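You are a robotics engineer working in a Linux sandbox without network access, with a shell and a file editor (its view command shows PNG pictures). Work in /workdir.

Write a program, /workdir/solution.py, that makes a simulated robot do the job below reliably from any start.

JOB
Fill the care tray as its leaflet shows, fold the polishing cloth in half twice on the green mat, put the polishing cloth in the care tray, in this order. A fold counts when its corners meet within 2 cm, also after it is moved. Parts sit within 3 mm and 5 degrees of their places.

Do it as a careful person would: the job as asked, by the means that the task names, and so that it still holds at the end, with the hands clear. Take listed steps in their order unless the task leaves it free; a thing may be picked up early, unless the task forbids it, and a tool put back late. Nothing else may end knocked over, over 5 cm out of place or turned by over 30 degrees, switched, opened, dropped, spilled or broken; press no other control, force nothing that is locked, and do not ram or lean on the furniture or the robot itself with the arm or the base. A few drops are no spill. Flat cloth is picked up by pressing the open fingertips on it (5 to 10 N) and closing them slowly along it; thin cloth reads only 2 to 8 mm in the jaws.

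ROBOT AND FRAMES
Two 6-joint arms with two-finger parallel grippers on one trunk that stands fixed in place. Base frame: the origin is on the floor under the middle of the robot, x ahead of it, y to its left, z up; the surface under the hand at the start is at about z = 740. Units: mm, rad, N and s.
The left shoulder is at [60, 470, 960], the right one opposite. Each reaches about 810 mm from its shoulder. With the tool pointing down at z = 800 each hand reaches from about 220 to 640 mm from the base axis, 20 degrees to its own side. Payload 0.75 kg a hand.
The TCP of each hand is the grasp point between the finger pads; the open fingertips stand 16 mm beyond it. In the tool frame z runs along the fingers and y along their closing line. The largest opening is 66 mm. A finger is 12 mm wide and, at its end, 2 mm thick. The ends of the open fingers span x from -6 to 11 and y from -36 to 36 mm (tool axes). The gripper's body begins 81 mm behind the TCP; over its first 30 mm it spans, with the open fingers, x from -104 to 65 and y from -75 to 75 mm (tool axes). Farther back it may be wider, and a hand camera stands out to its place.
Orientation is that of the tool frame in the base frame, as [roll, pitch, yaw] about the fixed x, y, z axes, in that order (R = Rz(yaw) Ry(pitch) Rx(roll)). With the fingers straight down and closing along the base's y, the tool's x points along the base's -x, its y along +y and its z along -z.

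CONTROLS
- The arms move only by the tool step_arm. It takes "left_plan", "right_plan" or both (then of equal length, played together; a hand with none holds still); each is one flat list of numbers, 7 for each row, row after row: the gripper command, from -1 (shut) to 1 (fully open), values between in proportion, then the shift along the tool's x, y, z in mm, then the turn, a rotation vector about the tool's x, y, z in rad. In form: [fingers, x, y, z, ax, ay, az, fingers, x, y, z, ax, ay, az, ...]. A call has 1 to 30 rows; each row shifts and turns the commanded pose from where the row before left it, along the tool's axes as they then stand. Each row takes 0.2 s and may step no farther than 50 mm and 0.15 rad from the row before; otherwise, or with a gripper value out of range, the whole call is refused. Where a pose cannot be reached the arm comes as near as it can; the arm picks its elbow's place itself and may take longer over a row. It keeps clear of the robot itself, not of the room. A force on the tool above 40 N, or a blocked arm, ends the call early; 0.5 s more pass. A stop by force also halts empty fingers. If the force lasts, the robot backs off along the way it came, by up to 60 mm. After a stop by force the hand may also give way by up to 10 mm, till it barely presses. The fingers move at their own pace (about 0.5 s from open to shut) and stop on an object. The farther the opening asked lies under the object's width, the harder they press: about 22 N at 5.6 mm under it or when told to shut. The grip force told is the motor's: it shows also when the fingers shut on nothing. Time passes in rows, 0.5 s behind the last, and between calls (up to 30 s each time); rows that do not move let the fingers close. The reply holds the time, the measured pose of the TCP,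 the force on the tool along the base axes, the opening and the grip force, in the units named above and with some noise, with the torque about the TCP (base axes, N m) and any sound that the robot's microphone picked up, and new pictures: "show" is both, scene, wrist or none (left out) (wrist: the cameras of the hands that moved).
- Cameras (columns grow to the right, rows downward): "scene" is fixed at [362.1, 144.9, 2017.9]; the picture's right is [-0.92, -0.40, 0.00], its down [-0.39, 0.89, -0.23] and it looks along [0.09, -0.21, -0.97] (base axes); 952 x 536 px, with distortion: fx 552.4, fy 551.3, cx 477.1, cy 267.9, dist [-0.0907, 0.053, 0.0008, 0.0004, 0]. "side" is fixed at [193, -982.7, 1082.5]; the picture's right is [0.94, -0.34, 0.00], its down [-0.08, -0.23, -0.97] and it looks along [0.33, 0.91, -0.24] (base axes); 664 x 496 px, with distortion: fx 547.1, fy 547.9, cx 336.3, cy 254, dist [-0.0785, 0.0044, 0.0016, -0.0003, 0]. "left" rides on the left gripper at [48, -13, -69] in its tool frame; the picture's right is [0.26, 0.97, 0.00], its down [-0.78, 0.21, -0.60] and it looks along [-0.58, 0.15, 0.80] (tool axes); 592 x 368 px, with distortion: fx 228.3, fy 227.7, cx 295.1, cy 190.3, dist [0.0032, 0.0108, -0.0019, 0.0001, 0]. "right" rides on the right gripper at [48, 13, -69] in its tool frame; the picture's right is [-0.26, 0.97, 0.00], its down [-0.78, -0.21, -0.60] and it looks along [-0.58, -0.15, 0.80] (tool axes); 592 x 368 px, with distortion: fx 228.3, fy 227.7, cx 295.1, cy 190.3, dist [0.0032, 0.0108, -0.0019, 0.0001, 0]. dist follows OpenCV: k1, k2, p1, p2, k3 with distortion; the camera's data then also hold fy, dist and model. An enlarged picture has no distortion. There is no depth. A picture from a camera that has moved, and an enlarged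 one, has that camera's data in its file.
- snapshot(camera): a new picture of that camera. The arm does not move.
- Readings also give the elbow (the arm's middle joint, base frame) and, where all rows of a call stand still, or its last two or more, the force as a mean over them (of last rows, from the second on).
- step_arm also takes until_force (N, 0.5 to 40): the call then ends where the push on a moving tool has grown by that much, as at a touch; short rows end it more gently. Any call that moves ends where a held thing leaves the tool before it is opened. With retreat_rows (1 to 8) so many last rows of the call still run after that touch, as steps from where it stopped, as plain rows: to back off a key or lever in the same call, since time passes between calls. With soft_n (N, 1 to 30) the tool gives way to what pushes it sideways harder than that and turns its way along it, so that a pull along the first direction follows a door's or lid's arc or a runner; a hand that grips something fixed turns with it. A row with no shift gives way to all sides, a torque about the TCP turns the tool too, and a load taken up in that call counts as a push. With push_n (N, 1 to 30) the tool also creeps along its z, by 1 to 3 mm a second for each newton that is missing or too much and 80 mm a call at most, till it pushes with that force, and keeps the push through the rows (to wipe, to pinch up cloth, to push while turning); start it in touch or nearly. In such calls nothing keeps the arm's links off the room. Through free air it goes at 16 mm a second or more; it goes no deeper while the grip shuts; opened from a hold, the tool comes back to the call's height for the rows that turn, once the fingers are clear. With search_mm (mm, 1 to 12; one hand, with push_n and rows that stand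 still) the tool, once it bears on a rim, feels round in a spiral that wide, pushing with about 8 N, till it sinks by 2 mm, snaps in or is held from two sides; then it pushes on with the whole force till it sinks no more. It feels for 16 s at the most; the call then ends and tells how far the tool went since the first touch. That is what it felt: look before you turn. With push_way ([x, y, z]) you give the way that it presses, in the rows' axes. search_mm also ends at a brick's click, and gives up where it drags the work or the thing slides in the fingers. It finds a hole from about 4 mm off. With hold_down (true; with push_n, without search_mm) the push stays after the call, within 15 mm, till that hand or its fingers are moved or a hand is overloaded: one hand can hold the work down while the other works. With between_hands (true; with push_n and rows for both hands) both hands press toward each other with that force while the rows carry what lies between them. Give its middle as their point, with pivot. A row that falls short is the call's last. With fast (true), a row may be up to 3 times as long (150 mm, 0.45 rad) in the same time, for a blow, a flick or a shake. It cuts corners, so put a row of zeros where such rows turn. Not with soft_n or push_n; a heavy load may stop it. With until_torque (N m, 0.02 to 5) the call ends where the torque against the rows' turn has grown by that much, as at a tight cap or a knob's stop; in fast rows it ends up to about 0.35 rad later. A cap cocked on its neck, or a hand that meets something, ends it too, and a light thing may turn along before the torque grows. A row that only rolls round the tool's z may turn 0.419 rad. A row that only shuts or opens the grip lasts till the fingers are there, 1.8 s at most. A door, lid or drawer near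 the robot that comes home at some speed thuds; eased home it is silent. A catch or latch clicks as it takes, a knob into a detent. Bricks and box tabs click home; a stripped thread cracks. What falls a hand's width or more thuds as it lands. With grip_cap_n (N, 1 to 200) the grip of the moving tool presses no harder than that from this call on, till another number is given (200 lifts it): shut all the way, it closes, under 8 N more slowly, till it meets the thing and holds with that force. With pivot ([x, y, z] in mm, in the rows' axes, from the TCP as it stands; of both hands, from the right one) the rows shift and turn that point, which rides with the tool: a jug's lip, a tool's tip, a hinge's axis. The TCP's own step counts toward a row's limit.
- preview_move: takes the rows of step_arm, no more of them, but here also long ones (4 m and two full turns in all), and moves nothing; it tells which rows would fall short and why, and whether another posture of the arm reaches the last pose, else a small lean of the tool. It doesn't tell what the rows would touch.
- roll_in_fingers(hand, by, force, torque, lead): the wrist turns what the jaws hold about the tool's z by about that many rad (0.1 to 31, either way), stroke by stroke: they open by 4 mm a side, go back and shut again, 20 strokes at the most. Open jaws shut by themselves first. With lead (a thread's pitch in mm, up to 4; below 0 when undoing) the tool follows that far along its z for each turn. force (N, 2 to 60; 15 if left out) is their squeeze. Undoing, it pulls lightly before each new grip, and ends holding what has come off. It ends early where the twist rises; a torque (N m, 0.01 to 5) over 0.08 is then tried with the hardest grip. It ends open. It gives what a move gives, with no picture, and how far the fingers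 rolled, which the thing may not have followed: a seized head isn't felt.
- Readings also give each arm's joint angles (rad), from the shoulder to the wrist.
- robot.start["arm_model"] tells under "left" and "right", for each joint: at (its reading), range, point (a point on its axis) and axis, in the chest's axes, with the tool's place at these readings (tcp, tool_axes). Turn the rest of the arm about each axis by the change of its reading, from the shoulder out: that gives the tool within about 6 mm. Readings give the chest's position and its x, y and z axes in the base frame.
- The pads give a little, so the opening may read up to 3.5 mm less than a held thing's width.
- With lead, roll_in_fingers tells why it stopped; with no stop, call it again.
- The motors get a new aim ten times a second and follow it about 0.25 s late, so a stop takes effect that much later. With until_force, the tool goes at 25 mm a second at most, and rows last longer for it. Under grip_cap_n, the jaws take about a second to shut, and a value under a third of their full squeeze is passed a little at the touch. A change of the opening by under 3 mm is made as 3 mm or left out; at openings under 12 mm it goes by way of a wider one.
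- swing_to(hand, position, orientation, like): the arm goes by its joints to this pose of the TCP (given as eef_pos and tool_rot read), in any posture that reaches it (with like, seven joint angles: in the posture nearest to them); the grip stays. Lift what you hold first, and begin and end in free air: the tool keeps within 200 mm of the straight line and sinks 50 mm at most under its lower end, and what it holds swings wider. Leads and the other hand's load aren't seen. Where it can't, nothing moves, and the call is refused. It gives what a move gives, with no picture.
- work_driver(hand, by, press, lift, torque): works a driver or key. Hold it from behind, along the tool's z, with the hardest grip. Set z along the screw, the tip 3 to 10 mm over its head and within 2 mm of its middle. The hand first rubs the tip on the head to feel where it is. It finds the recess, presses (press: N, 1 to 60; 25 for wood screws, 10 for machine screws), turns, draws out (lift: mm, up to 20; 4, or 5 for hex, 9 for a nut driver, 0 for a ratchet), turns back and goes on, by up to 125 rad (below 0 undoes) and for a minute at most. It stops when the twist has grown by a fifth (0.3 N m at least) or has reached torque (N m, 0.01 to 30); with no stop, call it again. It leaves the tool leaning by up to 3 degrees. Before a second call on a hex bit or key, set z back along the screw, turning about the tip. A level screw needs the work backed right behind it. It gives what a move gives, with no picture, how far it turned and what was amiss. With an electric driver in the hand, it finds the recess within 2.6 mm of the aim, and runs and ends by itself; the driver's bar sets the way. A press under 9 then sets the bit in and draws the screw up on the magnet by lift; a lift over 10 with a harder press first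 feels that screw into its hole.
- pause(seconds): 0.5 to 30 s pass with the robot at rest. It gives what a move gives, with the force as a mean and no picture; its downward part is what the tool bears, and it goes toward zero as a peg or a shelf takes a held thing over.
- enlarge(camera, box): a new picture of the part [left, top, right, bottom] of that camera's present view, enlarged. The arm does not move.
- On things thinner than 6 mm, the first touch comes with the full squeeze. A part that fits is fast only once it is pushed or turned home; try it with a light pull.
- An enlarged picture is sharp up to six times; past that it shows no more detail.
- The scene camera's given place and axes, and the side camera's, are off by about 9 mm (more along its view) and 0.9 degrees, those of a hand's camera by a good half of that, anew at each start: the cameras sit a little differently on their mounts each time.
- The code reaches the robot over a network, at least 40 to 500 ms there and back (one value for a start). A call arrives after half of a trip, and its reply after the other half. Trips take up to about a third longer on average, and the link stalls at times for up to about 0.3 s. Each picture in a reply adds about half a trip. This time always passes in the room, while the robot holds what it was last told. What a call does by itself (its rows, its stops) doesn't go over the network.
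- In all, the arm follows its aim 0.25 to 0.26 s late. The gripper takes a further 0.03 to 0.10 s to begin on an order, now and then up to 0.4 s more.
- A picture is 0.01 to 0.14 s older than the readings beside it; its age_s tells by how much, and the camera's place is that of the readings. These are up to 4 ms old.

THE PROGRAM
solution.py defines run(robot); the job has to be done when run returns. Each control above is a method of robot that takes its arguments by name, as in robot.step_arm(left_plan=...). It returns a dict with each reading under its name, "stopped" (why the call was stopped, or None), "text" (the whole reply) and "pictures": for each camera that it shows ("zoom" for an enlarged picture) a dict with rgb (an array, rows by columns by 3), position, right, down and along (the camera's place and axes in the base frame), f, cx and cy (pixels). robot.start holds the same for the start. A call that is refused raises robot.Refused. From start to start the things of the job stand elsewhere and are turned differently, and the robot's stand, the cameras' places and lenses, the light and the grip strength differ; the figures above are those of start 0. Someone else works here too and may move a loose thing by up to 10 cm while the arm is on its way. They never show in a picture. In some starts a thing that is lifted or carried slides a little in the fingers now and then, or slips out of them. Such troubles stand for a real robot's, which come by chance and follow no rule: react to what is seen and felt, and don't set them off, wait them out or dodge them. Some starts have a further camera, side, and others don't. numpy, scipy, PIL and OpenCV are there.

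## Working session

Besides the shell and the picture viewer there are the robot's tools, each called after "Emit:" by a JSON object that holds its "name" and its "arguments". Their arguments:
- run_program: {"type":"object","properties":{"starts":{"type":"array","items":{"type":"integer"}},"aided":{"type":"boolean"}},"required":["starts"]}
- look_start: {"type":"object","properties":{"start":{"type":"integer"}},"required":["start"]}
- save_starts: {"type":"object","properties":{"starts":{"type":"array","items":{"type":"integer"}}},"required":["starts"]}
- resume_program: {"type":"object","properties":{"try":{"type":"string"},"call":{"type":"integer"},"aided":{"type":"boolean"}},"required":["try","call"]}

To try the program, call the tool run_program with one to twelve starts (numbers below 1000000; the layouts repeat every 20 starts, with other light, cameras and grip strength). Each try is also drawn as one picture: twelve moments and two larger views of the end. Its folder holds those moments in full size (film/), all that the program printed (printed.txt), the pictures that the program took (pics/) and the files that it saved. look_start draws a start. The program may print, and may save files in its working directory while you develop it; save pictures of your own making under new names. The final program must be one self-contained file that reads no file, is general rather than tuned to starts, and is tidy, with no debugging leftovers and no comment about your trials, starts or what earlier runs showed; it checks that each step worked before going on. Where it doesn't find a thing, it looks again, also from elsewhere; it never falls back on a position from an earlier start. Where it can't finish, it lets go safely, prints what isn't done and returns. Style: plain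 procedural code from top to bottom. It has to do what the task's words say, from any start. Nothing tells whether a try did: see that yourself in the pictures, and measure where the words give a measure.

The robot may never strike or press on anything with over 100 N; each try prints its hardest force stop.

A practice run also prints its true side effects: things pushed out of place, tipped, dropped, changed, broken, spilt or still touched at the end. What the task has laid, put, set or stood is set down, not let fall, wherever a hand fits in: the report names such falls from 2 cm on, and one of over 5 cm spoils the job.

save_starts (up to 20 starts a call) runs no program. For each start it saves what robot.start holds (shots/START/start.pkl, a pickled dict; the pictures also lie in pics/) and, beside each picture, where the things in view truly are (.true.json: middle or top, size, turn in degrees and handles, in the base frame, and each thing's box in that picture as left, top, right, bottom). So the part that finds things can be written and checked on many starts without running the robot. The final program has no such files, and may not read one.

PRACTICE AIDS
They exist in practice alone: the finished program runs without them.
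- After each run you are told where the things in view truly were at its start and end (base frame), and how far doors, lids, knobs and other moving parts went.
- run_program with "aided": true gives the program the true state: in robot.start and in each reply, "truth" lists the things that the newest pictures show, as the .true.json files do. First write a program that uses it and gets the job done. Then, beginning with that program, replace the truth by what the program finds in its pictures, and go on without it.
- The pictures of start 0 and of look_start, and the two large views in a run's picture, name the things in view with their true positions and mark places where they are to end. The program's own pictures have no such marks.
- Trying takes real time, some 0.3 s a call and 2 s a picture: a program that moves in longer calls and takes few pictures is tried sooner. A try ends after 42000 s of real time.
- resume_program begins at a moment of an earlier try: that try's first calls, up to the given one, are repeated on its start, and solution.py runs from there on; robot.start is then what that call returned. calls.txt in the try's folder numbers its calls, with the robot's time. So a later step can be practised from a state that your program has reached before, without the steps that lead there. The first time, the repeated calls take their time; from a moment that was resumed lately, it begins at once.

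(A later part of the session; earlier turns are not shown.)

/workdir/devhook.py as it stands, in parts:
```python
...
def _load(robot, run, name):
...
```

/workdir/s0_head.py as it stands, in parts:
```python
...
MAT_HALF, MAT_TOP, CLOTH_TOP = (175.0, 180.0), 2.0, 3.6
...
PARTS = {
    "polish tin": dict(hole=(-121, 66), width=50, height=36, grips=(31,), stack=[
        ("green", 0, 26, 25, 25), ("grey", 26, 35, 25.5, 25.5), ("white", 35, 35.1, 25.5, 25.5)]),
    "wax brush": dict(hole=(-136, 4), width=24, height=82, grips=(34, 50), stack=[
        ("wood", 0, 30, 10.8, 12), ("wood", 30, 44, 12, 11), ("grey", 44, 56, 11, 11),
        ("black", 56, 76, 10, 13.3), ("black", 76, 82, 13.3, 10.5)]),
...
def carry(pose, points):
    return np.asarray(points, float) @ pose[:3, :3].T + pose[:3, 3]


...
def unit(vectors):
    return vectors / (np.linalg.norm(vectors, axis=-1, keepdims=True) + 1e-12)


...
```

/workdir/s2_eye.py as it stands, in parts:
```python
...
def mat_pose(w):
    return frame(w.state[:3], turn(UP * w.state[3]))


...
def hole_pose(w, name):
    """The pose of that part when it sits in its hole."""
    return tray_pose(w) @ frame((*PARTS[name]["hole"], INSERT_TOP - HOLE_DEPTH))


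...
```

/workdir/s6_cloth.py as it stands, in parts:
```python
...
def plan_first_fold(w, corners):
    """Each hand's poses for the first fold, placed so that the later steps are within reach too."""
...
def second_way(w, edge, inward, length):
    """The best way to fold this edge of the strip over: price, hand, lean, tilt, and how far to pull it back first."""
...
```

View /tmp/m.png

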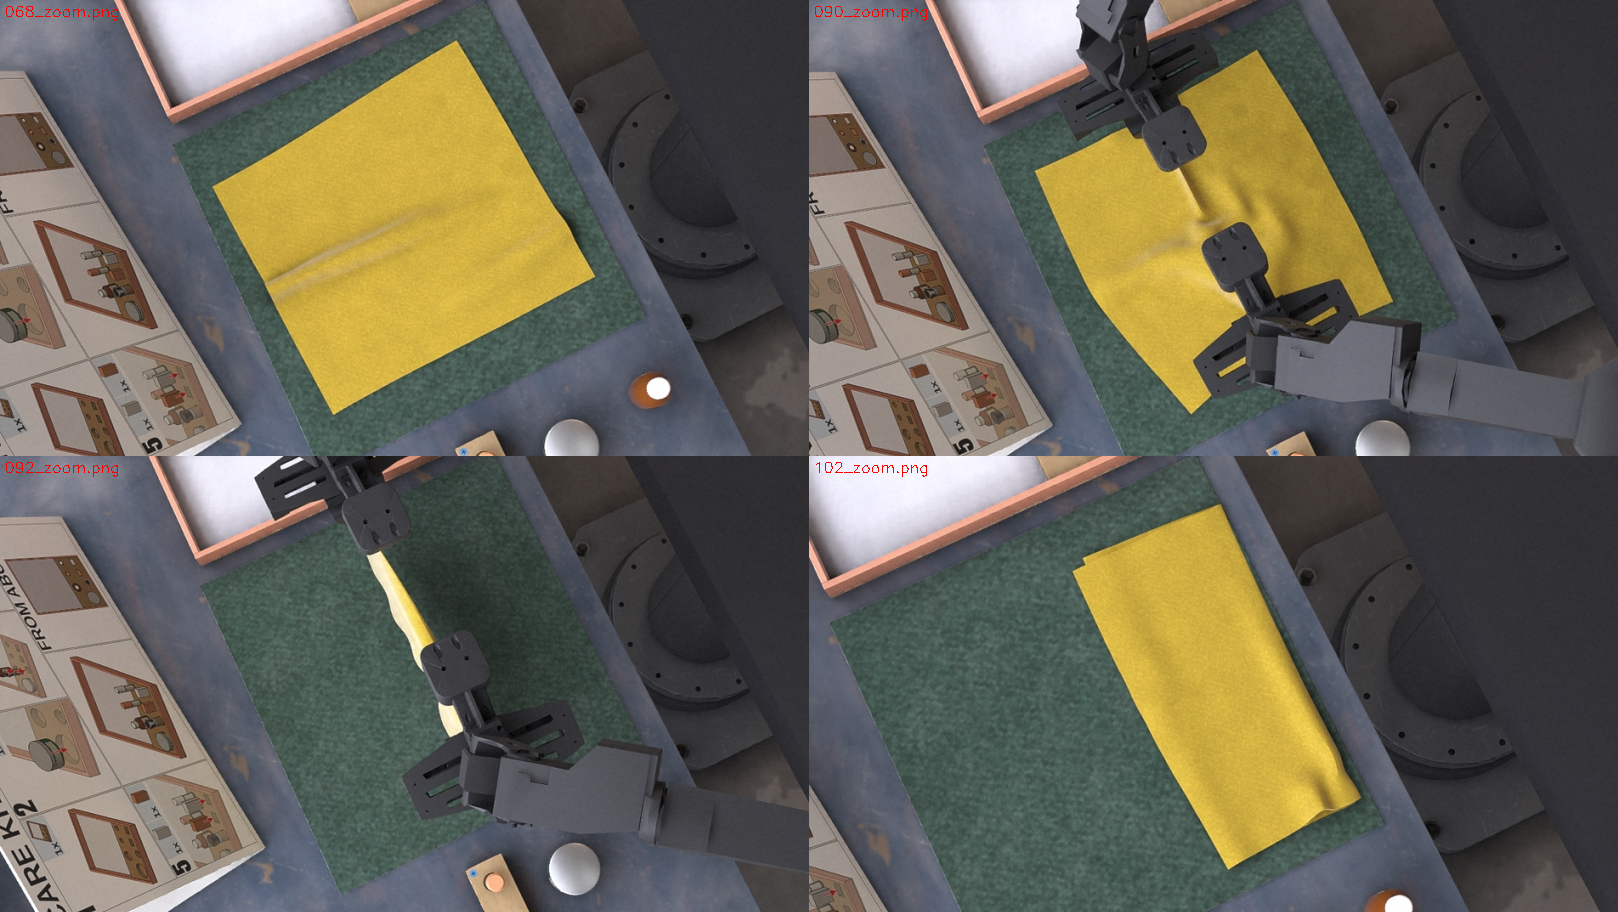

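```bash
cd /workdir && head -20 d130.py && cat > d141.py <<'E'
import importlib, pickle, gzip, sys, subprocess, numpy as np
from types import SimpleNamespace
src=''.join(open(f).read() for f in sorted(__import__('glob').glob('s[0-7]_*.py')))+open('devhook.py').read()
G={'__name__':'x'}; exec(src,G); G['note']=lambda *a: print('  ',*a); globals().update({k:v for k,v in G.items() if not k.startswith('__')})
def load(run,name):
    L=pickle.load(open(f'runs/{run}/log.pkl','rb')); r=SimpleNamespace(start=L[-1][2],log=L,Refused=Exception)
    w=_load(r,run,name); w.parts={n:hole_pose(w,n) for n in PARTS}; w.seated=list(PARTS); return w
w=load('141_start760','step1')
C=carry(mat_pose(w),[(x,y,CLOTH_TOP) for x,y in [[-142, 128], [-122, -148], [163, -115], [146, 140]]])
print('760 with parts in the tray:', len(plan_first_fold(w,C)))
w=load('141_start752','step11')
C=carry(mat_pose(w),[(x,y,MAT_TOP) for x,y in [[-167, 155], [-172, -130], [-30, -123], [-43, 166]]])
inward=unit(C[2]-C[3]); print('752 with parts in the tray:', second_way(w,C[[0,3]].mean(0),inward,288))
E
python3 d141.py
```

```text
# planner coverage for fallen parts, synthetic worlds from the 20 layouts
import dd2,json
from dd2 import *
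from multiprocessing import Pool
dd2.note=lambda *a:None
def synth(k):
    start=pickle.load(open(f'shots/{k}/start.pkl','rb')); w=begin(SimpleNamespace(start=start)); w.lenses={}
    T=json.load(open(f'shots/{k}/pics/000_scene.true.json')); T=T if isinstance(T,list) else next(v for v in T.values() if isinstance(v,list))
    T=truth({'truth':T}); m=T['green mat_top']['top']; w.state[:2]=m[:2]; w.state[4:6]=m[0],m[1]-305
    for n,s in PARTS.items():
        if n in T:
            c=T[n].get('centre') or T[n]['middle']; w.parts[n]=frame([c[0],c[1],740+4*('pen' in n)],turn(UP*np.radians(T[n]['yaw']+90)))
    w.parts['stand']=frame([m[0]+30,m[1]+275,740]); w.reading={k:v for k,v in start.items() if k!='pictures'}; w.robot=None
    return w
import copy,os
if os.path.exists('v/synth.pkl'): W=pickle.load(open('v/synth.pkl','rb'))
else: W=[synth(k) for k in range(20)]; pickle.dump(W,open('v/synth.pkl','wb'))
def case(seed):
    rng=np.random.default_rng(seed); w=copy.deepcopy(W[seed%20]); names=list(PARTS)
    while True:
      plan [-10  20   0] 85.0 [16, 24]
      plan [-10  10   0] 75.0 [16, 24]
      plan [-10   0   0] 55.5 [24, 24]
      plan [-10  -7   0] 44.0 [24, 24]
760 with parts in the tray: 2
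752 with parts in the tray: (27.0, 'left', 0, 6, 90)
```

```bash
cd /workdir && python3 final.py && cp solution.py cand_142.py && mkdir -p bak142 && cp s[0-7]_*.py bak142/ && grep -n "note(\|_judge\|_close\|_hang\|DEV\|_keep" solution.py | head; wc solution.py
```

```text
unused top: []
2169 lines; longest 120
  2168  14489 108654 solution.py
```

Emit:
{"name": "run_program", "arguments": {"starts": [802,803,804,805,806,807,808,809,810,811,812,820]}}

```text
start 802: the program ran to its end; ended at 1134 s after 429 calls; force stops 0; side effects: none; picture: runs/142_start802/film.png
truly, at the start (base frame, mm): polish tin middle [659.0, 257.0, 758.0], turned -84.0 degrees; oil bottle middle [430.0, 317.0, 784.0], turned -110.0 degrees; wax brush middle [576.0, 201.0, 781.0], turned 81.0 degrees; beech touch up pen middle [500.0, 220.0, 792.0], turned -90.0 degrees; white touch up pen middle [500.0, 300.0, 792.0], turned -90.0 degrees; beech filler stick middle [585.0, 294.0, 770.0], turned -67.0 degrees; white filler stick middle [360.0, 213.0, 770.0], turned 85.0 degrees; polishing cloth middle [479.0, -26.0, 745.0], its own corners [[321.0, 93.0, 743.0], [353.0, -183.0, 743.0], [636.0, -136.0, 743.0], [608.0, 118.0, 743.0]], 94% lying open; green mat top [470.0, -15.0, 742.0], turned -90.0 degrees; care tray top [526.0, -320.0, 744.0], turned -90.0 degrees; care tray middle [470.0, -320.0, 755.0], turned -90.0 degrees; small drawer box middle [570.0, 580.0, 762.0], turned -90.0 degrees
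truly, at the end (base frame, mm): polish tin middle [355.0, -185.0, 767.0], turned -176.0 degrees; oil bottle middle [430.0, 317.0, 784.0], turned -110.0 degrees; wax brush middle [576.0, 201.0, 781.0], turned 81.0 degrees; beech touch up pen middle [500.0, 220.0, 792.0], turned -90.0 degrees; white touch up pen middle [500.0, 300.0, 792.0], turned -90.0 degrees; beech filler stick middle [585.0, 294.0, 770.0], turned -67.0 degrees; white filler stick middle [360.0, 213.0, 770.0], turned 85.0 degrees; polishing cloth middle [479.0, -26.0, 744.0], its own corners [[321.0, 94.0, 743.0], [353.0, -183.0, 743.0], [636.0, -136.0, 743.0], [608.0, 118.0, 743.0]], 94% lying open; green mat top [470.0, -15.0, 742.0], turned -90.0 degrees; care tray top [526.0, -320.0, 744.0], turned -90.0 degrees; riser side middle [365.0, -630.0, 780.0], turned 90.0 degrees; riser divider middle [435.0, -630.0, 780.0], turned 90.0 degrees; riser side middle [505.0, -630.0, 780.0], turned 90.0 degrees; care tray middle [470.0, -320.0, 755.0], turned -90.0 degrees; small drawer box middle [570.0, 580.0, 762.0], turned -90.0 degrees
Trying again: the polish tin slipped out of the right hand.
Trying again: the polish tin is not where it was.
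Trying again: the polish tin is not where it was.
Trying again: the polish tin is not where it was.
Trying again: the polish tin is not where it was.
Trying again: the polish tin is not where it was.
Trying again: the polish tin is not where it was.
Trying again: the polish tin is not where it was.
Trying again: the polish tin is not where it was.
Trying again: the polish tin is not where it was.
Trying again: the polish tin is not where it was.
Trying again: the polish tin is not where it was.
Stopped: a step failed 12 times. Not done: putting the polish tin in the tray, putting the wax brush in the tray, putting the oil bottle in the tray, putting the beech pen in the tray, putting the white pen in the tray, putting the beech stick in the tray, putting the white stick in the tray, checking the filled tray, folding the cloth once, evening out that fold, folding it a second time, squaring its corners, putting it in the tray.

start 803: the program ran to its end; ended at 700 s after 347 calls; force stops 0; side effects: none; picture: runs/142_start803/film.png
truly, at the start (base frame, mm): polish tin middle [368.0, 330.0, 758.0], turned -145.0 degrees; oil bottle middle [591.0, 291.0, 784.0], turned 178.0 degrees; wax brush middle [396.0, 414.0, 781.0], turned 82.0 degrees; beech touch up pen middle [500.0, 270.0, 792.0], turned -90.0 degrees; white touch up pen middle [500.0, 350.0, 792.0], turned -90.0 degrees; beech filler stick middle [425.0, 257.0, 770.0], turned -60.0 degrees; white filler stick middle [314.0, 255.0, 770.0], turned 44.0 degrees; polishing cloth middle [479.0, 44.0, 744.0], its own corners [[339.0, 185.0, 743.0], [331.0, -93.0, 743.0], [618.0, -87.0, 743.0], [627.0, 168.0, 743.0]], 94% lying open; green mat top [470.0, 35.0, 742.0], turned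 -90.0 degrees; care tray top [526.0, -270.0, 744.0], turned -90.0 degrees; care tray middle [470.0, -270.0, 755.0], turned -90.0 degrees; small drawer box middle [570.0, 630.0, 762.0], turned -90.0 degrees
truly, at the end (base frame, mm): polish tin middle [347.0, -204.0, 764.0], turned 160.0 degrees; oil bottle middle [397.0, -250.0, 790.0], turned 115.0 degrees; wax brush middle [332.0, -265.0, 787.0], turned -1.0 degrees; beech touch up pen middle [400.0, -304.0, 794.0], turned -133.0 degrees; white touch up pen middle [399.0, -349.0, 794.0], turned -143.0 degrees; beech filler stick middle [345.0, -306.0, 776.0], turned -89.0 degrees; white filler stick middle [345.0, -349.0, 776.0], turned 91.0 degrees; polishing cloth middle [524.0, -274.0, 748.0], its own corners [[592.0, -339.0, 751.0], [585.0, -344.0, 745.0], [584.0, -348.0, 747.0], [591.0, -343.0, 749.0]], 27% lying open; green mat top [470.0, 35.0, 742.0], turned -90.0 degrees; care tray top [526.0, -270.0, 744.0], turned -90.0 degrees; riser side middle [365.0, -580.0, 780.0], turned 90.0 degrees; riser divider middle [435.0, -580.0, 780.0], turned 90.0 degrees; riser side middle [505.0, -580.0, 780.0], turned 90.0 degrees; small drawer box middle [570.0, 630.0, 762.0], turned -90.0 degrees; care tray middle [470.0, -270.0, 755.0], turned -90.0 degrees
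The parts and the folded cloth are in the tray.

start 804: the program ran to its end; ended at 725 s after 371 calls; force stops 0; side effects: none; picture: runs/142_start804/film.png
truly, at the start (base frame, mm): polish tin middle [411.0, 280.0, 758.0], turned -16.0 degrees; oil bottle middle [305.0, 204.0, 784.0], turned 141.0 degrees; wax brush middle [626.0, 303.0, 781.0], turned -102.0 degrees; beech touch up pen middle [500.0, 220.0, 792.0], turned -90.0 degrees; white touch up pen middle [500.0, 300.0, 792.0], turned -90.0 degrees; beech filler stick middle [534.0, 290.0, 770.0], turned -53.0 degrees; white filler stick middle [345.0, 358.0, 770.0], turned 68.0 degrees; polishing cloth middle [478.0, -18.0, 744.0], its own corners [[334.0, 118.0, 743.0], [335.0, -160.0, 743.0], [621.0, -145.0, 743.0], [622.0, 111.0, 743.0]], 94% lying open; green mat top [470.0, -15.0, 742.0], turned -90.0 degrees; care tray top [526.0, -320.0, 744.0], turned -90.0 degrees; care tray middle [470.0, -320.0, 755.0], turned -90.0 degrees
truly, at the end (base frame, mm): polish tin middle [347.0, -255.0, 764.0], turned -63.0 degrees; oil bottle middle [395.0, -300.0, 790.0], turned 104.0 degrees; wax brush middle [332.0, -316.0, 787.0], turned 169.0 degrees; beech touch up pen middle [400.0, -355.0, 794.0], turned -135.0 degrees; white touch up pen middle [399.0, -401.0, 794.0], turned -130.0 degrees; beech filler stick middle [345.0, -356.0, 776.0], turned -90.0 degrees; white filler stick middle [345.0, -400.0, 776.0], turned 90.0 degrees; polishing cloth middle [525.0, -330.0, 748.0], its own corners [[592.0, -391.0, 753.0], [593.0, -399.0, 745.0], [593.0, -400.0, 747.0], [589.0, -398.0, 751.0]], 27% lying open; green mat top [470.0, -15.0, 742.0], turned -90.0 degrees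; care tray top [526.0, -320.0, 744.0], turned -90.0 degrees; riser side middle [365.0, -630.0, 780.0], turned 90.0 degrees; riser divider middle [435.0, -630.0, 780.0], turned 90.0 degrees; riser side middle [505.0, -630.0, 780.0], turned 90.0 degrees; small drawer box middle [570.0, 580.0, 762.0], turned -90.0 degrees; care tray middle [470.0, -320.0, 755.0], turned -90.0 degrees
Trying again: the polish tin is not where it was.
The parts and the folded cloth are in the tray.

start 805: the program ran to its end; ended at 675 s after 351 calls; force stops 0; side effects: none; picture: runs/142_start805/film.png
truly, at the start (base frame, mm): polish tin middle [612.0, 318.0, 758.0], turned -7.0 degrees; oil bottle middle [294.0, 393.0, 784.0], turned -30.0 degrees; wax brush middle [376.0, 255.0, 781.0], turned -67.0 degrees; beech touch up pen middle [450.0, 220.0, 792.0], turned -90.0 degrees; white touch up pen middle [450.0, 300.0, 792.0], turned -90.0 degrees; beech filler stick middle [528.0, 281.0, 770.0], turned -44.0 degrees; white filler stick middle [427.0, 367.0, 770.0], turned -178.0 degrees; polishing cloth middle [425.0, -5.0, 744.0], its own corners [[283.0, 133.0, 743.0], [280.0, -144.0, 743.0], [566.0, -134.0, 743.0], [571.0, 122.0, 743.0]], 93% lying open; green mat top [420.0, -15.0, 742.0], turned -90.0 degrees; care tray top [476.0, -320.0, 744.0], turned -90.0 degrees; care tray middle [420.0, -320.0, 755.0], turned -90.0 degrees
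truly, at the end (base frame, mm): polish tin middle [299.0, -255.0, 764.0], turned -57.0 degrees; oil bottle middle [346.0, -301.0, 790.0], turned -136.0 degrees; wax brush middle [282.0, -318.0, 787.0], turned -150.0 degrees; beech touch up pen middle [349.0, -357.0, 794.0], turned -136.0 degrees; white touch up pen middle [350.0, -401.0, 794.0], turned -115.0 degrees; beech filler stick middle [295.0, -357.0, 776.0], turned -90.0 degrees; white filler stick middle [295.0, -401.0, 776.0], turned 90.0 degrees; polishing cloth middle [475.0, -329.0, 748.0], its own corners [[540.0, -394.0, 751.0], [539.0, -400.0, 745.0], [539.0, -402.0, 747.0], [538.0, -401.0, 749.0]], 25% lying open; green mat top [420.0, -15.0, 742.0], turned -90.0 degrees; care tray top [476.0, -321.0, 744.0], turned -90.0 degrees; riser side middle [315.0, -630.0, 780.0], turned 90.0 degrees; riser divider middle [385.0, -630.0, 780.0], turned 90.0 degrees; riser side middle [455.0, -630.0, 780.0], turned 90.0 degrees; small drawer box middle [520.0, 580.0, 762.0], turned -90.0 degrees; care tray middle [420.0, -321.0, 755.0], turned -90.0 degrees; riser back middle [615.0, -710.0, 780.0], turned -90.0 degrees
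The parts and the folded cloth are in the tray.

start 806: the program ran to its end; ended at 883 s after 378 calls; force stops 0; side effects: none; picture: runs/142_start806/film.png
truly, at the start (base frame, mm): polish tin middle [363.0, 207.0, 758.0], turned -30.0 degrees; oil bottle middle [640.0, 254.0, 784.0], turned -147.0 degrees; wax brush middle [442.0, 289.0, 781.0], turned -5.0 degrees; beech touch up pen middle [500.0, 220.0, 792.0], turned -90.0 degrees; white touch up pen middle [500.0, 300.0, 792.0], turned -90.0 degrees; beech filler stick middle [389.0, 284.0, 770.0], turned 134.0 degrees; white filler stick middle [299.0, 235.0, 770.0], turned 4.0 degrees; polishing cloth middle [462.0, 0.0, 744.0], its own corners [[311.0, 129.0, 743.0], [326.0, -149.0, 743.0], [612.0, -120.0, 743.0], [600.0, 136.0, 743.0]], 94% lying open; green mat top [470.0, -15.0, 742.0], turned -90.0 degrees; care tray top [526.0, -320.0, 744.0], turned -90.0 degrees; care tray middle [470.0, -320.0, 755.0], turned -90.0 degrees
truly, at the end (base frame, mm): polish tin middle [348.0, -254.0, 764.0], turned -70.0 degrees; oil bottle middle [395.0, -300.0, 790.0], turned 142.0 degrees; wax brush middle [332.0, -316.0, 787.0], turned -93.0 degrees; beech touch up pen middle [400.0, -355.0, 794.0], turned -133.0 degrees; white touch up pen middle [399.0, -399.0, 794.0], turned -144.0 degrees; beech filler stick middle [345.0, -356.0, 776.0], turned 90.0 degrees; white filler stick middle [344.0, -400.0, 776.0], turned 89.0 degrees; polishing cloth middle [522.0, -322.0, 748.0], its own corners [[582.0, -393.0, 753.0], [581.0, -393.0, 746.0], [579.0, -400.0, 749.0], [579.0, -398.0, 750.0]], 26% lying open; green mat top [470.0, -15.0, 742.0], turned -90.0 degrees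; care tray top [526.0, -320.0, 744.0], turned -90.0 degrees; riser side middle [365.0, -630.0, 780.0], turned 90.0 degrees; riser divider middle [435.0, -630.0, 780.0], turned 90.0 degrees; riser side middle [505.0, -630.0, 780.0], turned 90.0 degrees; care tray middle [470.0, -320.0, 755.0], turned -90.0 degrees; small drawer box middle [570.0, 580.0, 762.0], turned -90.0 degrees
The parts and the folded cloth are in the tray.

start 807: the program ran to its end; ended at 794 s after 412 calls; force stops 0; side effects: none; picture: runs/142_start807/film.png
truly, at the start (base frame, mm): polish tin middle [297.0, 352.0, 758.0], turned -122.0 degrees; oil bottle middle [494.0, 353.0, 784.0], turned -66.0 degrees; wax brush middle [674.0, 273.0, 781.0], turned -173.0 degrees; beech touch up pen middle [450.0, 270.0, 792.0], turned -90.0 degrees; white touch up pen middle [450.0, 350.0, 792.0], turned -90.0 degrees; beech filler stick middle [375.0, 408.0, 770.0], turned 78.0 degrees; white filler stick middle [296.0, 229.0, 770.0], turned 102.0 degrees; polishing cloth middle [425.0, 51.0, 744.0], its own corners [[266.0, 169.0, 743.0], [299.0, -107.0, 743.0], [582.0, -59.0, 743.0], [553.0, 196.0, 743.0]], 94% lying open; green mat top [420.0, 35.0, 742.0], turned -90.0 degrees; care tray top [476.0, -270.0, 744.0], turned -90.0 degrees; care tray middle [420.0, -270.0, 755.0], turned -90.0 degrees
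truly, at the end (base frame, mm): polish tin middle [297.0, -204.0, 764.0], turned 146.0 degrees; oil bottle middle [346.0, -249.0, 790.0], turned -139.0 degrees; wax brush middle [281.0, -267.0, 787.0], turned 87.0 degrees; beech touch up pen middle [349.0, -305.0, 794.0], turned -136.0 degrees; white touch up pen middle [348.0, -351.0, 794.0], turned -130.0 degrees; beech filler stick middle [294.0, -306.0, 776.0], turned 90.0 degrees; white filler stick middle [294.0, -351.0, 776.0], turned 89.0 degrees; polishing cloth middle [474.0, -276.0, 748.0], its own corners [[536.0, -335.0, 750.0], [541.0, -349.0, 745.0], [542.0, -351.0, 747.0], [530.0, -350.0, 749.0]], 26% lying open; green mat top [420.0, 35.0, 742.0], turned -90.0 degrees; care tray top [475.0, -270.0, 744.0], turned -90.0 degrees; riser side middle [315.0, -580.0, 780.0], turned 90.0 degrees; riser divider middle [385.0, -580.0, 780.0], turned 90.0 degrees; riser side middle [455.0, -580.0, 780.0], turned 90.0 degrees; small drawer box middle [520.0, 630.0, 762.0], turned -90.0 degrees; care tray middle [419.0, -270.0, 755.0], turned -90.0 degrees; riser back middle [615.0, -660.0, 780.0], turned -90.0 degrees
Trying again: the polish tin slipped out of the left hand.
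Trying again: the left hand did not get the cloth.
The parts and the folded cloth are in the tray.

start 808: the program ran to its end; ended at 771 s after 347 calls; force stops 0; side effects: none; picture: runs/142_start808/film.png
truly, at the start (base frame, mm): polish tin middle [384.0, 371.0, 758.0], turned 94.0 degrees; oil bottle middle [541.0, 319.0, 784.0], turned -16.0 degrees; wax brush middle [461.0, 475.0, 781.0], turned 172.0 degrees; beech touch up pen middle [500.0, 320.0, 792.0], turned -90.0 degrees; white touch up pen middle [500.0, 400.0, 792.0], turned -90.0 degrees; beech filler stick middle [667.0, 292.0, 770.0], turned 77.0 degrees; white filler stick middle [645.0, 460.0, 770.0], turned -85.0 degrees; polishing cloth middle [481.0, 89.0, 744.0], its own corners [[327.0, 214.0, 743.0], [349.0, -63.0, 743.0], [634.0, -27.0, 743.0], [615.0, 228.0, 743.0]], 94% lying open; green mat top [470.0, 85.0, 742.0], turned -90.0 degrees; care tray top [526.0, -220.0, 744.0], turned -90.0 degrees; care tray middle [470.0, -220.0, 755.0], turned -90.0 degrees
truly, at the end (base frame, mm): polish tin middle [347.0, -153.0, 764.0], turned 34.0 degrees; oil bottle middle [397.0, -199.0, 790.0], turned -93.0 degrees; wax brush middle [332.0, -215.0, 787.0], turned 71.0 degrees; beech touch up pen middle [400.0, -255.0, 794.0], turned -148.0 degrees; white touch up pen middle [401.0, -299.0, 794.0], turned -132.0 degrees; beech filler stick middle [345.0, -256.0, 776.0], turned 90.0 degrees; white filler stick middle [345.0, -300.0, 776.0], turned -90.0 degrees; polishing cloth middle [525.0, -224.0, 748.0], its own corners [[586.0, -293.0, 754.0], [585.0, -296.0, 745.0], [584.0, -300.0, 747.0], [584.0, -298.0, 750.0]], 26% lying open; green mat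 top [470.0, 85.0, 742.0], turned -90.0 degrees; care tray top [526.0, -220.0, 744.0], turned -90.0 degrees; riser side middle [365.0, -530.0, 780.0], turned 90.0 degrees; riser divider middle [435.0, -530.0, 780.0], turned 90.0 degrees; riser side middle [505.0, -530.0, 780.0], turned 90.0 degrees; small drawer box middle [570.0, 680.0, 762.0], turned -90.0 degrees
The parts and the folded cloth are in the tray.

start 809: the program ran to its end; ended at 696 s after 360 calls; force stops 0; side effects: none; picture: runs/142_start809/film.png
truly, at the start (base frame, mm): polish tin middle [462.0, 392.0, 758.0], turned 62.0 degrees; oil bottle middle [323.0, 239.0, 784.0], turned -144.0 degrees; wax brush middle [681.0, 169.0, 781.0], turned -97.0 degrees; beech touch up pen middle [500.0, 220.0, 792.0], turned -90.0 degrees; white touch up pen middle [500.0, 300.0, 792.0], turned -90.0 degrees; beech filler stick middle [340.0, 292.0, 770.0], turned 137.0 degrees; white filler stick middle [430.0, 268.0, 770.0], turned -160.0 degrees; polishing cloth middle [475.0, -32.0, 744.0], its own corners [[315.0, 85.0, 743.0], [351.0, -191.0, 743.0], [633.0, -140.0, 743.0], [602.0, 114.0, 743.0]], 94% lying open; green mat top [470.0, -15.0, 742.0], turned -90.0 degrees; care tray top [526.0, -320.0, 744.0], turned -90.0 degrees; care tray middle [470.0, -320.0, 755.0], turned -90.0 degrees
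truly, at the end (base frame, mm): polish tin middle [347.0, -255.0, 764.0], turned 2.0 degrees; oil bottle middle [395.0, -300.0, 790.0], turned -154.0 degrees; wax brush middle [331.0, -317.0, 787.0], turned -141.0 degrees; beech touch up pen middle [398.0, -355.0, 794.0], turned -139.0 degrees; white touch up pen middle [400.0, -401.0, 794.0], turned -146.0 degrees; beech filler stick middle [345.0, -357.0, 776.0], turned 90.0 degrees; white filler stick middle [345.0, -400.0, 776.0], turned -91.0 degrees; polishing cloth middle [524.0, -326.0, 748.0], its own corners [[586.0, -391.0, 752.0], [587.0, -395.0, 745.0], [587.0, -400.0, 747.0], [584.0, -398.0, 750.0]], 26% lying open; green mat top [470.0, -15.0, 742.0], turned -90.0 degrees; care tray top [525.0, -320.0, 744.0], turned -90.0 degrees; riser side middle [365.0, -630.0, 780.0], turned 90.0 degrees; riser divider middle [435.0, -630.0, 780.0], turned 90.0 degrees; riser side middle [505.0, -630.0, 780.0], turned 90.0 degrees; care tray middle [469.0, -320.0, 755.0], turned -90.0 degrees; small drawer box middle [570.0, 580.0, 762.0], turned -90.0 degrees
The parts and the folded cloth are in the tray.

start 810: the program ran to its end; ended at 721 s after 363 calls; force stops 0; side effects: none; picture: runs/142_start810/film.png
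truly, at the start (base frame, mm): polish tin middle [328.0, 380.0, 758.0], turned -175.0 degrees; oil bottle middle [584.0, 407.0, 784.0], turned 143.0 degrees; wax brush middle [694.0, 265.0, 781.0], turned 14.0 degrees; beech touch up pen middle [500.0, 270.0, 792.0], turned -90.0 degrees; white touch up pen middle [500.0, 350.0, 792.0], turned -90.0 degrees; beech filler stick middle [383.0, 291.0, 770.0], turned -90.0 degrees; white filler stick middle [324.0, 458.0, 770.0], turned 32.0 degrees; polishing cloth middle [482.0, 60.0, 744.0], its own corners [[338.0, 196.0, 743.0], [339.0, -82.0, 743.0], [625.0, -67.0, 743.0], [626.0, 188.0, 743.0]], 95% lying open; green mat top [470.0, 35.0, 742.0], turned -90.0 degrees; care tray top [526.0, -270.0, 744.0], turned -90.0 degrees; care tray middle [470.0, -270.0, 755.0], turned -90.0 degrees
truly, at the end (base frame, mm): polish tin middle [348.0, -205.0, 764.0], turned 149.0 degrees; oil bottle middle [397.0, -249.0, 790.0], turned 53.0 degrees; wax brush middle [332.0, -266.0, 787.0], turned -86.0 degrees; beech touch up pen middle [400.0, -305.0, 794.0], turned -142.0 degrees; white touch up pen middle [400.0, -349.0, 794.0], turned -157.0 degrees; beech filler stick middle [345.0, -306.0, 776.0], turned -90.0 degrees; white filler stick middle [345.0, -349.0, 776.0], turned -90.0 degrees; polishing cloth middle [526.0, -277.0, 748.0], its own corners [[593.0, -337.0, 751.0], [592.0, -348.0, 745.0], [592.0, -349.0, 747.0], [590.0, -346.0, 750.0]], 26% lying open; green mat top [470.0, 35.0, 742.0], turned -90.0 degrees; care tray top [526.0, -270.0, 744.0], turned -90.0 degrees; riser side middle [365.0, -580.0, 780.0], turned 90.0 degrees; riser divider middle [435.0, -580.0, 780.0], turned 90.0 degrees; riser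 side middle [505.0, -580.0, 780.0], turned 90.0 degrees; small drawer box middle [570.0, 630.0, 762.0], turned -90.0 degrees; care tray middle [470.0, -270.0, 755.0], turned -90.0 degrees
The parts and the folded cloth are in the tray.

start 811: the program ran to its end; ended at 777 s after 371 calls; force stops 0; side effects: none; picture: runs/142_start811/film.png
truly, at the start (base frame, mm): polish tin middle [316.0, 386.0, 758.0], turned 70.0 degrees; oil bottle middle [511.0, 368.0, 784.0], turned 174.0 degrees; wax brush middle [648.0, 268.0, 781.0], turned -154.0 degrees; beech touch up pen middle [500.0, 220.0, 792.0], turned -90.0 degrees; white touch up pen middle [500.0, 300.0, 792.0], turned -90.0 degrees; beech filler stick middle [367.0, 216.0, 770.0], turned 123.0 degrees; white filler stick middle [295.0, 227.0, 770.0], turned -24.0 degrees; polishing cloth middle [469.0, -30.0, 744.0], its own corners [[319.0, 100.0, 743.0], [332.0, -177.0, 743.0], [617.0, -151.0, 743.0], [608.0, 105.0, 743.0]], 94% lying open; green mat top [470.0, -15.0, 742.0], turned -90.0 degrees; care tray top [526.0, -320.0, 744.0], turned -90.0 degrees; care tray middle [470.0, -320.0, 755.0], turned -90.0 degrees
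truly, at the end (base frame, mm): polish tin middle [349.0, -255.0, 764.0], turned -29.0 degrees; oil bottle middle [397.0, -299.0, 790.0], turned 94.0 degrees; wax brush middle [332.0, -316.0, 787.0], turned 127.0 degrees; beech touch up pen middle [400.0, -355.0, 794.0], turned -119.0 degrees; white touch up pen middle [400.0, -400.0, 794.0], turned -129.0 degrees; beech filler stick middle [346.0, -355.0, 776.0], turned 90.0 degrees; white filler stick middle [345.0, -399.0, 776.0], turned -91.0 degrees; polishing cloth middle [524.0, -327.0, 748.0], its own corners [[592.0, -388.0, 752.0], [591.0, -396.0, 745.0], [592.0, -398.0, 747.0], [589.0, -395.0, 750.0]], 26% lying open; green mat top [470.0, -15.0, 742.0], turned -90.0 degrees; care tray top [526.0, -320.0, 744.0], turned -90.0 degrees; riser side middle [365.0, -630.0, 780.0], turned 90.0 degrees; riser divider middle [435.0, -630.0, 780.0], turned 90.0 degrees; riser side middle [505.0, -630.0, 780.0], turned 90.0 degrees; care tray middle [470.0, -320.0, 755.0], turned -90.0 degrees; small drawer box middle [570.0, 580.0, 762.0], turned -90.0 degrees
The parts and the folded cloth are in the tray.

start 812: the program ran to its end; ended at 705 s after 359 calls; force stops 0; side effects: none; picture: runs/142_start812/film.png
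truly, at the start (base frame, mm): polish tin middle [421.0, 244.0, 758.0], turned 155.0 degrees; oil bottle middle [331.0, 229.0, 784.0], turned -67.0 degrees; wax brush middle [479.0, 377.0, 781.0], turned -111.0 degrees; beech touch up pen middle [500.0, 220.0, 792.0], turned -90.0 degrees; white touch up pen middle [500.0, 300.0, 792.0], turned -90.0 degrees; beech filler stick middle [665.0, 277.0, 770.0], turned -81.0 degrees; white filler stick middle [698.0, 192.0, 770.0], turned -148.0 degrees; polishing cloth middle [475.0, -19.0, 744.0], its own corners [[323.0, 108.0, 743.0], [340.0, -169.0, 743.0], [626.0, -137.0, 743.0], [611.0, 118.0, 743.0]], 94% lying open; green mat top [470.0, -15.0, 742.0], turned -90.0 degrees; care tray top [526.0, -320.0, 744.0], turned -90.0 degrees; care tray middle [470.0, -320.0, 755.0], turned -90.0 degrees
truly, at the end (base frame, mm): polish tin middle [347.0, -255.0, 764.0], turned 113.0 degrees; oil bottle middle [396.0, -301.0, 790.0], turned -121.0 degrees; wax brush middle [332.0, -316.0, 787.0], turned 144.0 degrees; beech touch up pen middle [399.0, -356.0, 794.0], turned -150.0 degrees; white touch up pen middle [399.0, -401.0, 794.0], turned -129.0 degrees; beech filler stick middle [344.0, -356.0, 776.0], turned -89.0 degrees; white filler stick middle [344.0, -400.0, 776.0], turned 89.0 degrees; polishing cloth middle [528.0, -328.0, 748.0], its own corners [[595.0, -389.0, 751.0], [596.0, -398.0, 745.0], [597.0, -399.0, 747.0], [593.0, -396.0, 749.0]], 26% lying open; green mat top [470.0, -15.0, 742.0], turned -90.0 degrees; care tray top [526.0, -320.0, 744.0], turned -90.0 degrees; riser side middle [365.0, -630.0, 780.0], turned 90.0 degrees; riser divider middle [435.0, -630.0, 780.0], turned 90.0 degrees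; riser side middle [505.0, -630.0, 780.0], turned 90.0 degrees; care tray middle [470.0, -320.0, 755.0], turned -90.0 degrees; small drawer box middle [570.0, 580.0, 762.0], turned -90.0 degrees
The parts and the folded cloth are in the tray.

start 820: the program ran to its end; ended at 701 s after 346 calls; force stops 0; side effects: none; picture: runs/142_start820/film.png
truly, at the start (base frame, mm): polish tin middle [408.0, 77.0, 759.0], turned 51.0 degrees; oil bottle middle [417.0, 250.0, 784.0], turned 156.0 degrees; wax brush middle [477.0, 109.0, 781.0], turned 90.0 degrees; beech touch up pen middle [550.0, 120.0, 792.0], turned -90.0 degrees; white touch up pen middle [550.0, 200.0, 792.0], turned -90.0 degrees; beech filler stick middle [453.0, 163.0, 770.0], turned -42.0 degrees; white filler stick middle [630.0, 123.0, 770.0], turned 21.0 degrees; polishing cloth middle [532.0, -113.0, 744.0], its own corners [[380.0, 14.0, 743.0], [397.0, -263.0, 743.0], [683.0, -231.0, 743.0], [668.0, 24.0, 743.0]], 94% lying open; green mat top [520.0, -115.0, 742.0], turned -90.0 degrees; care tray top [576.0, -420.0, 744.0], turned -90.0 degrees; care tray middle [520.0, -420.0, 755.0], turned -90.0 degrees
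truly, at the end (base frame, mm): polish tin middle [399.0, -355.0, 764.0], turned 25.0 degrees; oil bottle middle [449.0, -399.0, 790.0], turned 89.0 degrees; wax brush middle [384.0, -418.0, 787.0], turned 39.0 degrees; beech touch up pen middle [452.0, -455.0, 794.0], turned -126.0 degrees; white touch up pen middle [452.0, -500.0, 794.0], turned -120.0 degrees; beech filler stick middle [397.0, -457.0, 776.0], turned -90.0 degrees; white filler stick middle [397.0, -500.0, 776.0], turned -90.0 degrees; polishing cloth middle [576.0, -430.0, 748.0], its own corners [[648.0, -488.0, 752.0], [648.0, -496.0, 745.0], [647.0, -498.0, 746.0], [645.0, -495.0, 750.0]], 27% lying open; green mat top [520.0, -115.0, 742.0], turned -90.0 degrees; care tray top [578.0, -420.0, 744.0], turned -90.0 degrees; riser side middle [415.0, -730.0, 780.0], turned 90.0 degrees; riser divider middle [485.0, -730.0, 780.0], turned 90.0 degrees; care tray middle [522.0, -420.0, 755.0], turned -90.0 degrees; riser side middle [555.0, -730.0, 780.0], turned 90.0 degrees
The parts and the folded cloth are in the tray.
```

```bash
cd /workdir; ls runs/142_start802 runs/142_start802/film; ls runs/142_start802/pics | grep png | head -70 | tr '\n' ' '
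```

```text
runs/142_start802:
calls.txt
film
film.png
pics
printed.txt
solution.py

runs/142_start802/film:
00_0s.png
01_27s.png
02_72s.png
03_118s.png
04_173s.png
05_250s.png
06_391s.png
07_545s.png
08_726s.png
09_854s.png
10_1008s.png
11_1134s.png
000_left.png 000_right.png 000_scene.png 000_side.png 002_scene.png 003_scene.png 004_zoom.png 005_scene.png 007_zoom.png 010_left.png 012_left.png 015_left.png 017_left.png 020_left.png 022_left.png 025_left.png 027_left.png 030_left.png 032_left.png 036_zoom.png 039_right.png 041_right.png 044_right.png 046_right.png 049_right.png 051_right.png 054_right.png 056_right.png 059_right.png 061_right.png 064_zoom.png 065_zoom.png 066_zoom.png 069_zoom.png 076_zoom.png 085_zoom.png 093_zoom.png 094_zoom.png 095_zoom.png 096_zoom.png 097_zoom.png 099_zoom.png 100_zoom.png 101_zoom.png 103_zoom.png 104_zoom.png 105_zoom.png 107_zoom.png 110_right.png 113_right.png 117_right.png 121_right.png 124_right.png 127_zoom.png 129_zoom.png 132_zoom.png 133_zoom.png 134_zoom.png 136_zoom.png 137_zoom.png 138_zoom.png 139_zoom.png 140_zoom.png 142_zoom.png 143_zoom.png 144_zoom.png 145_zoom.png 148_right.png 152_right.png 155_right.png 
```

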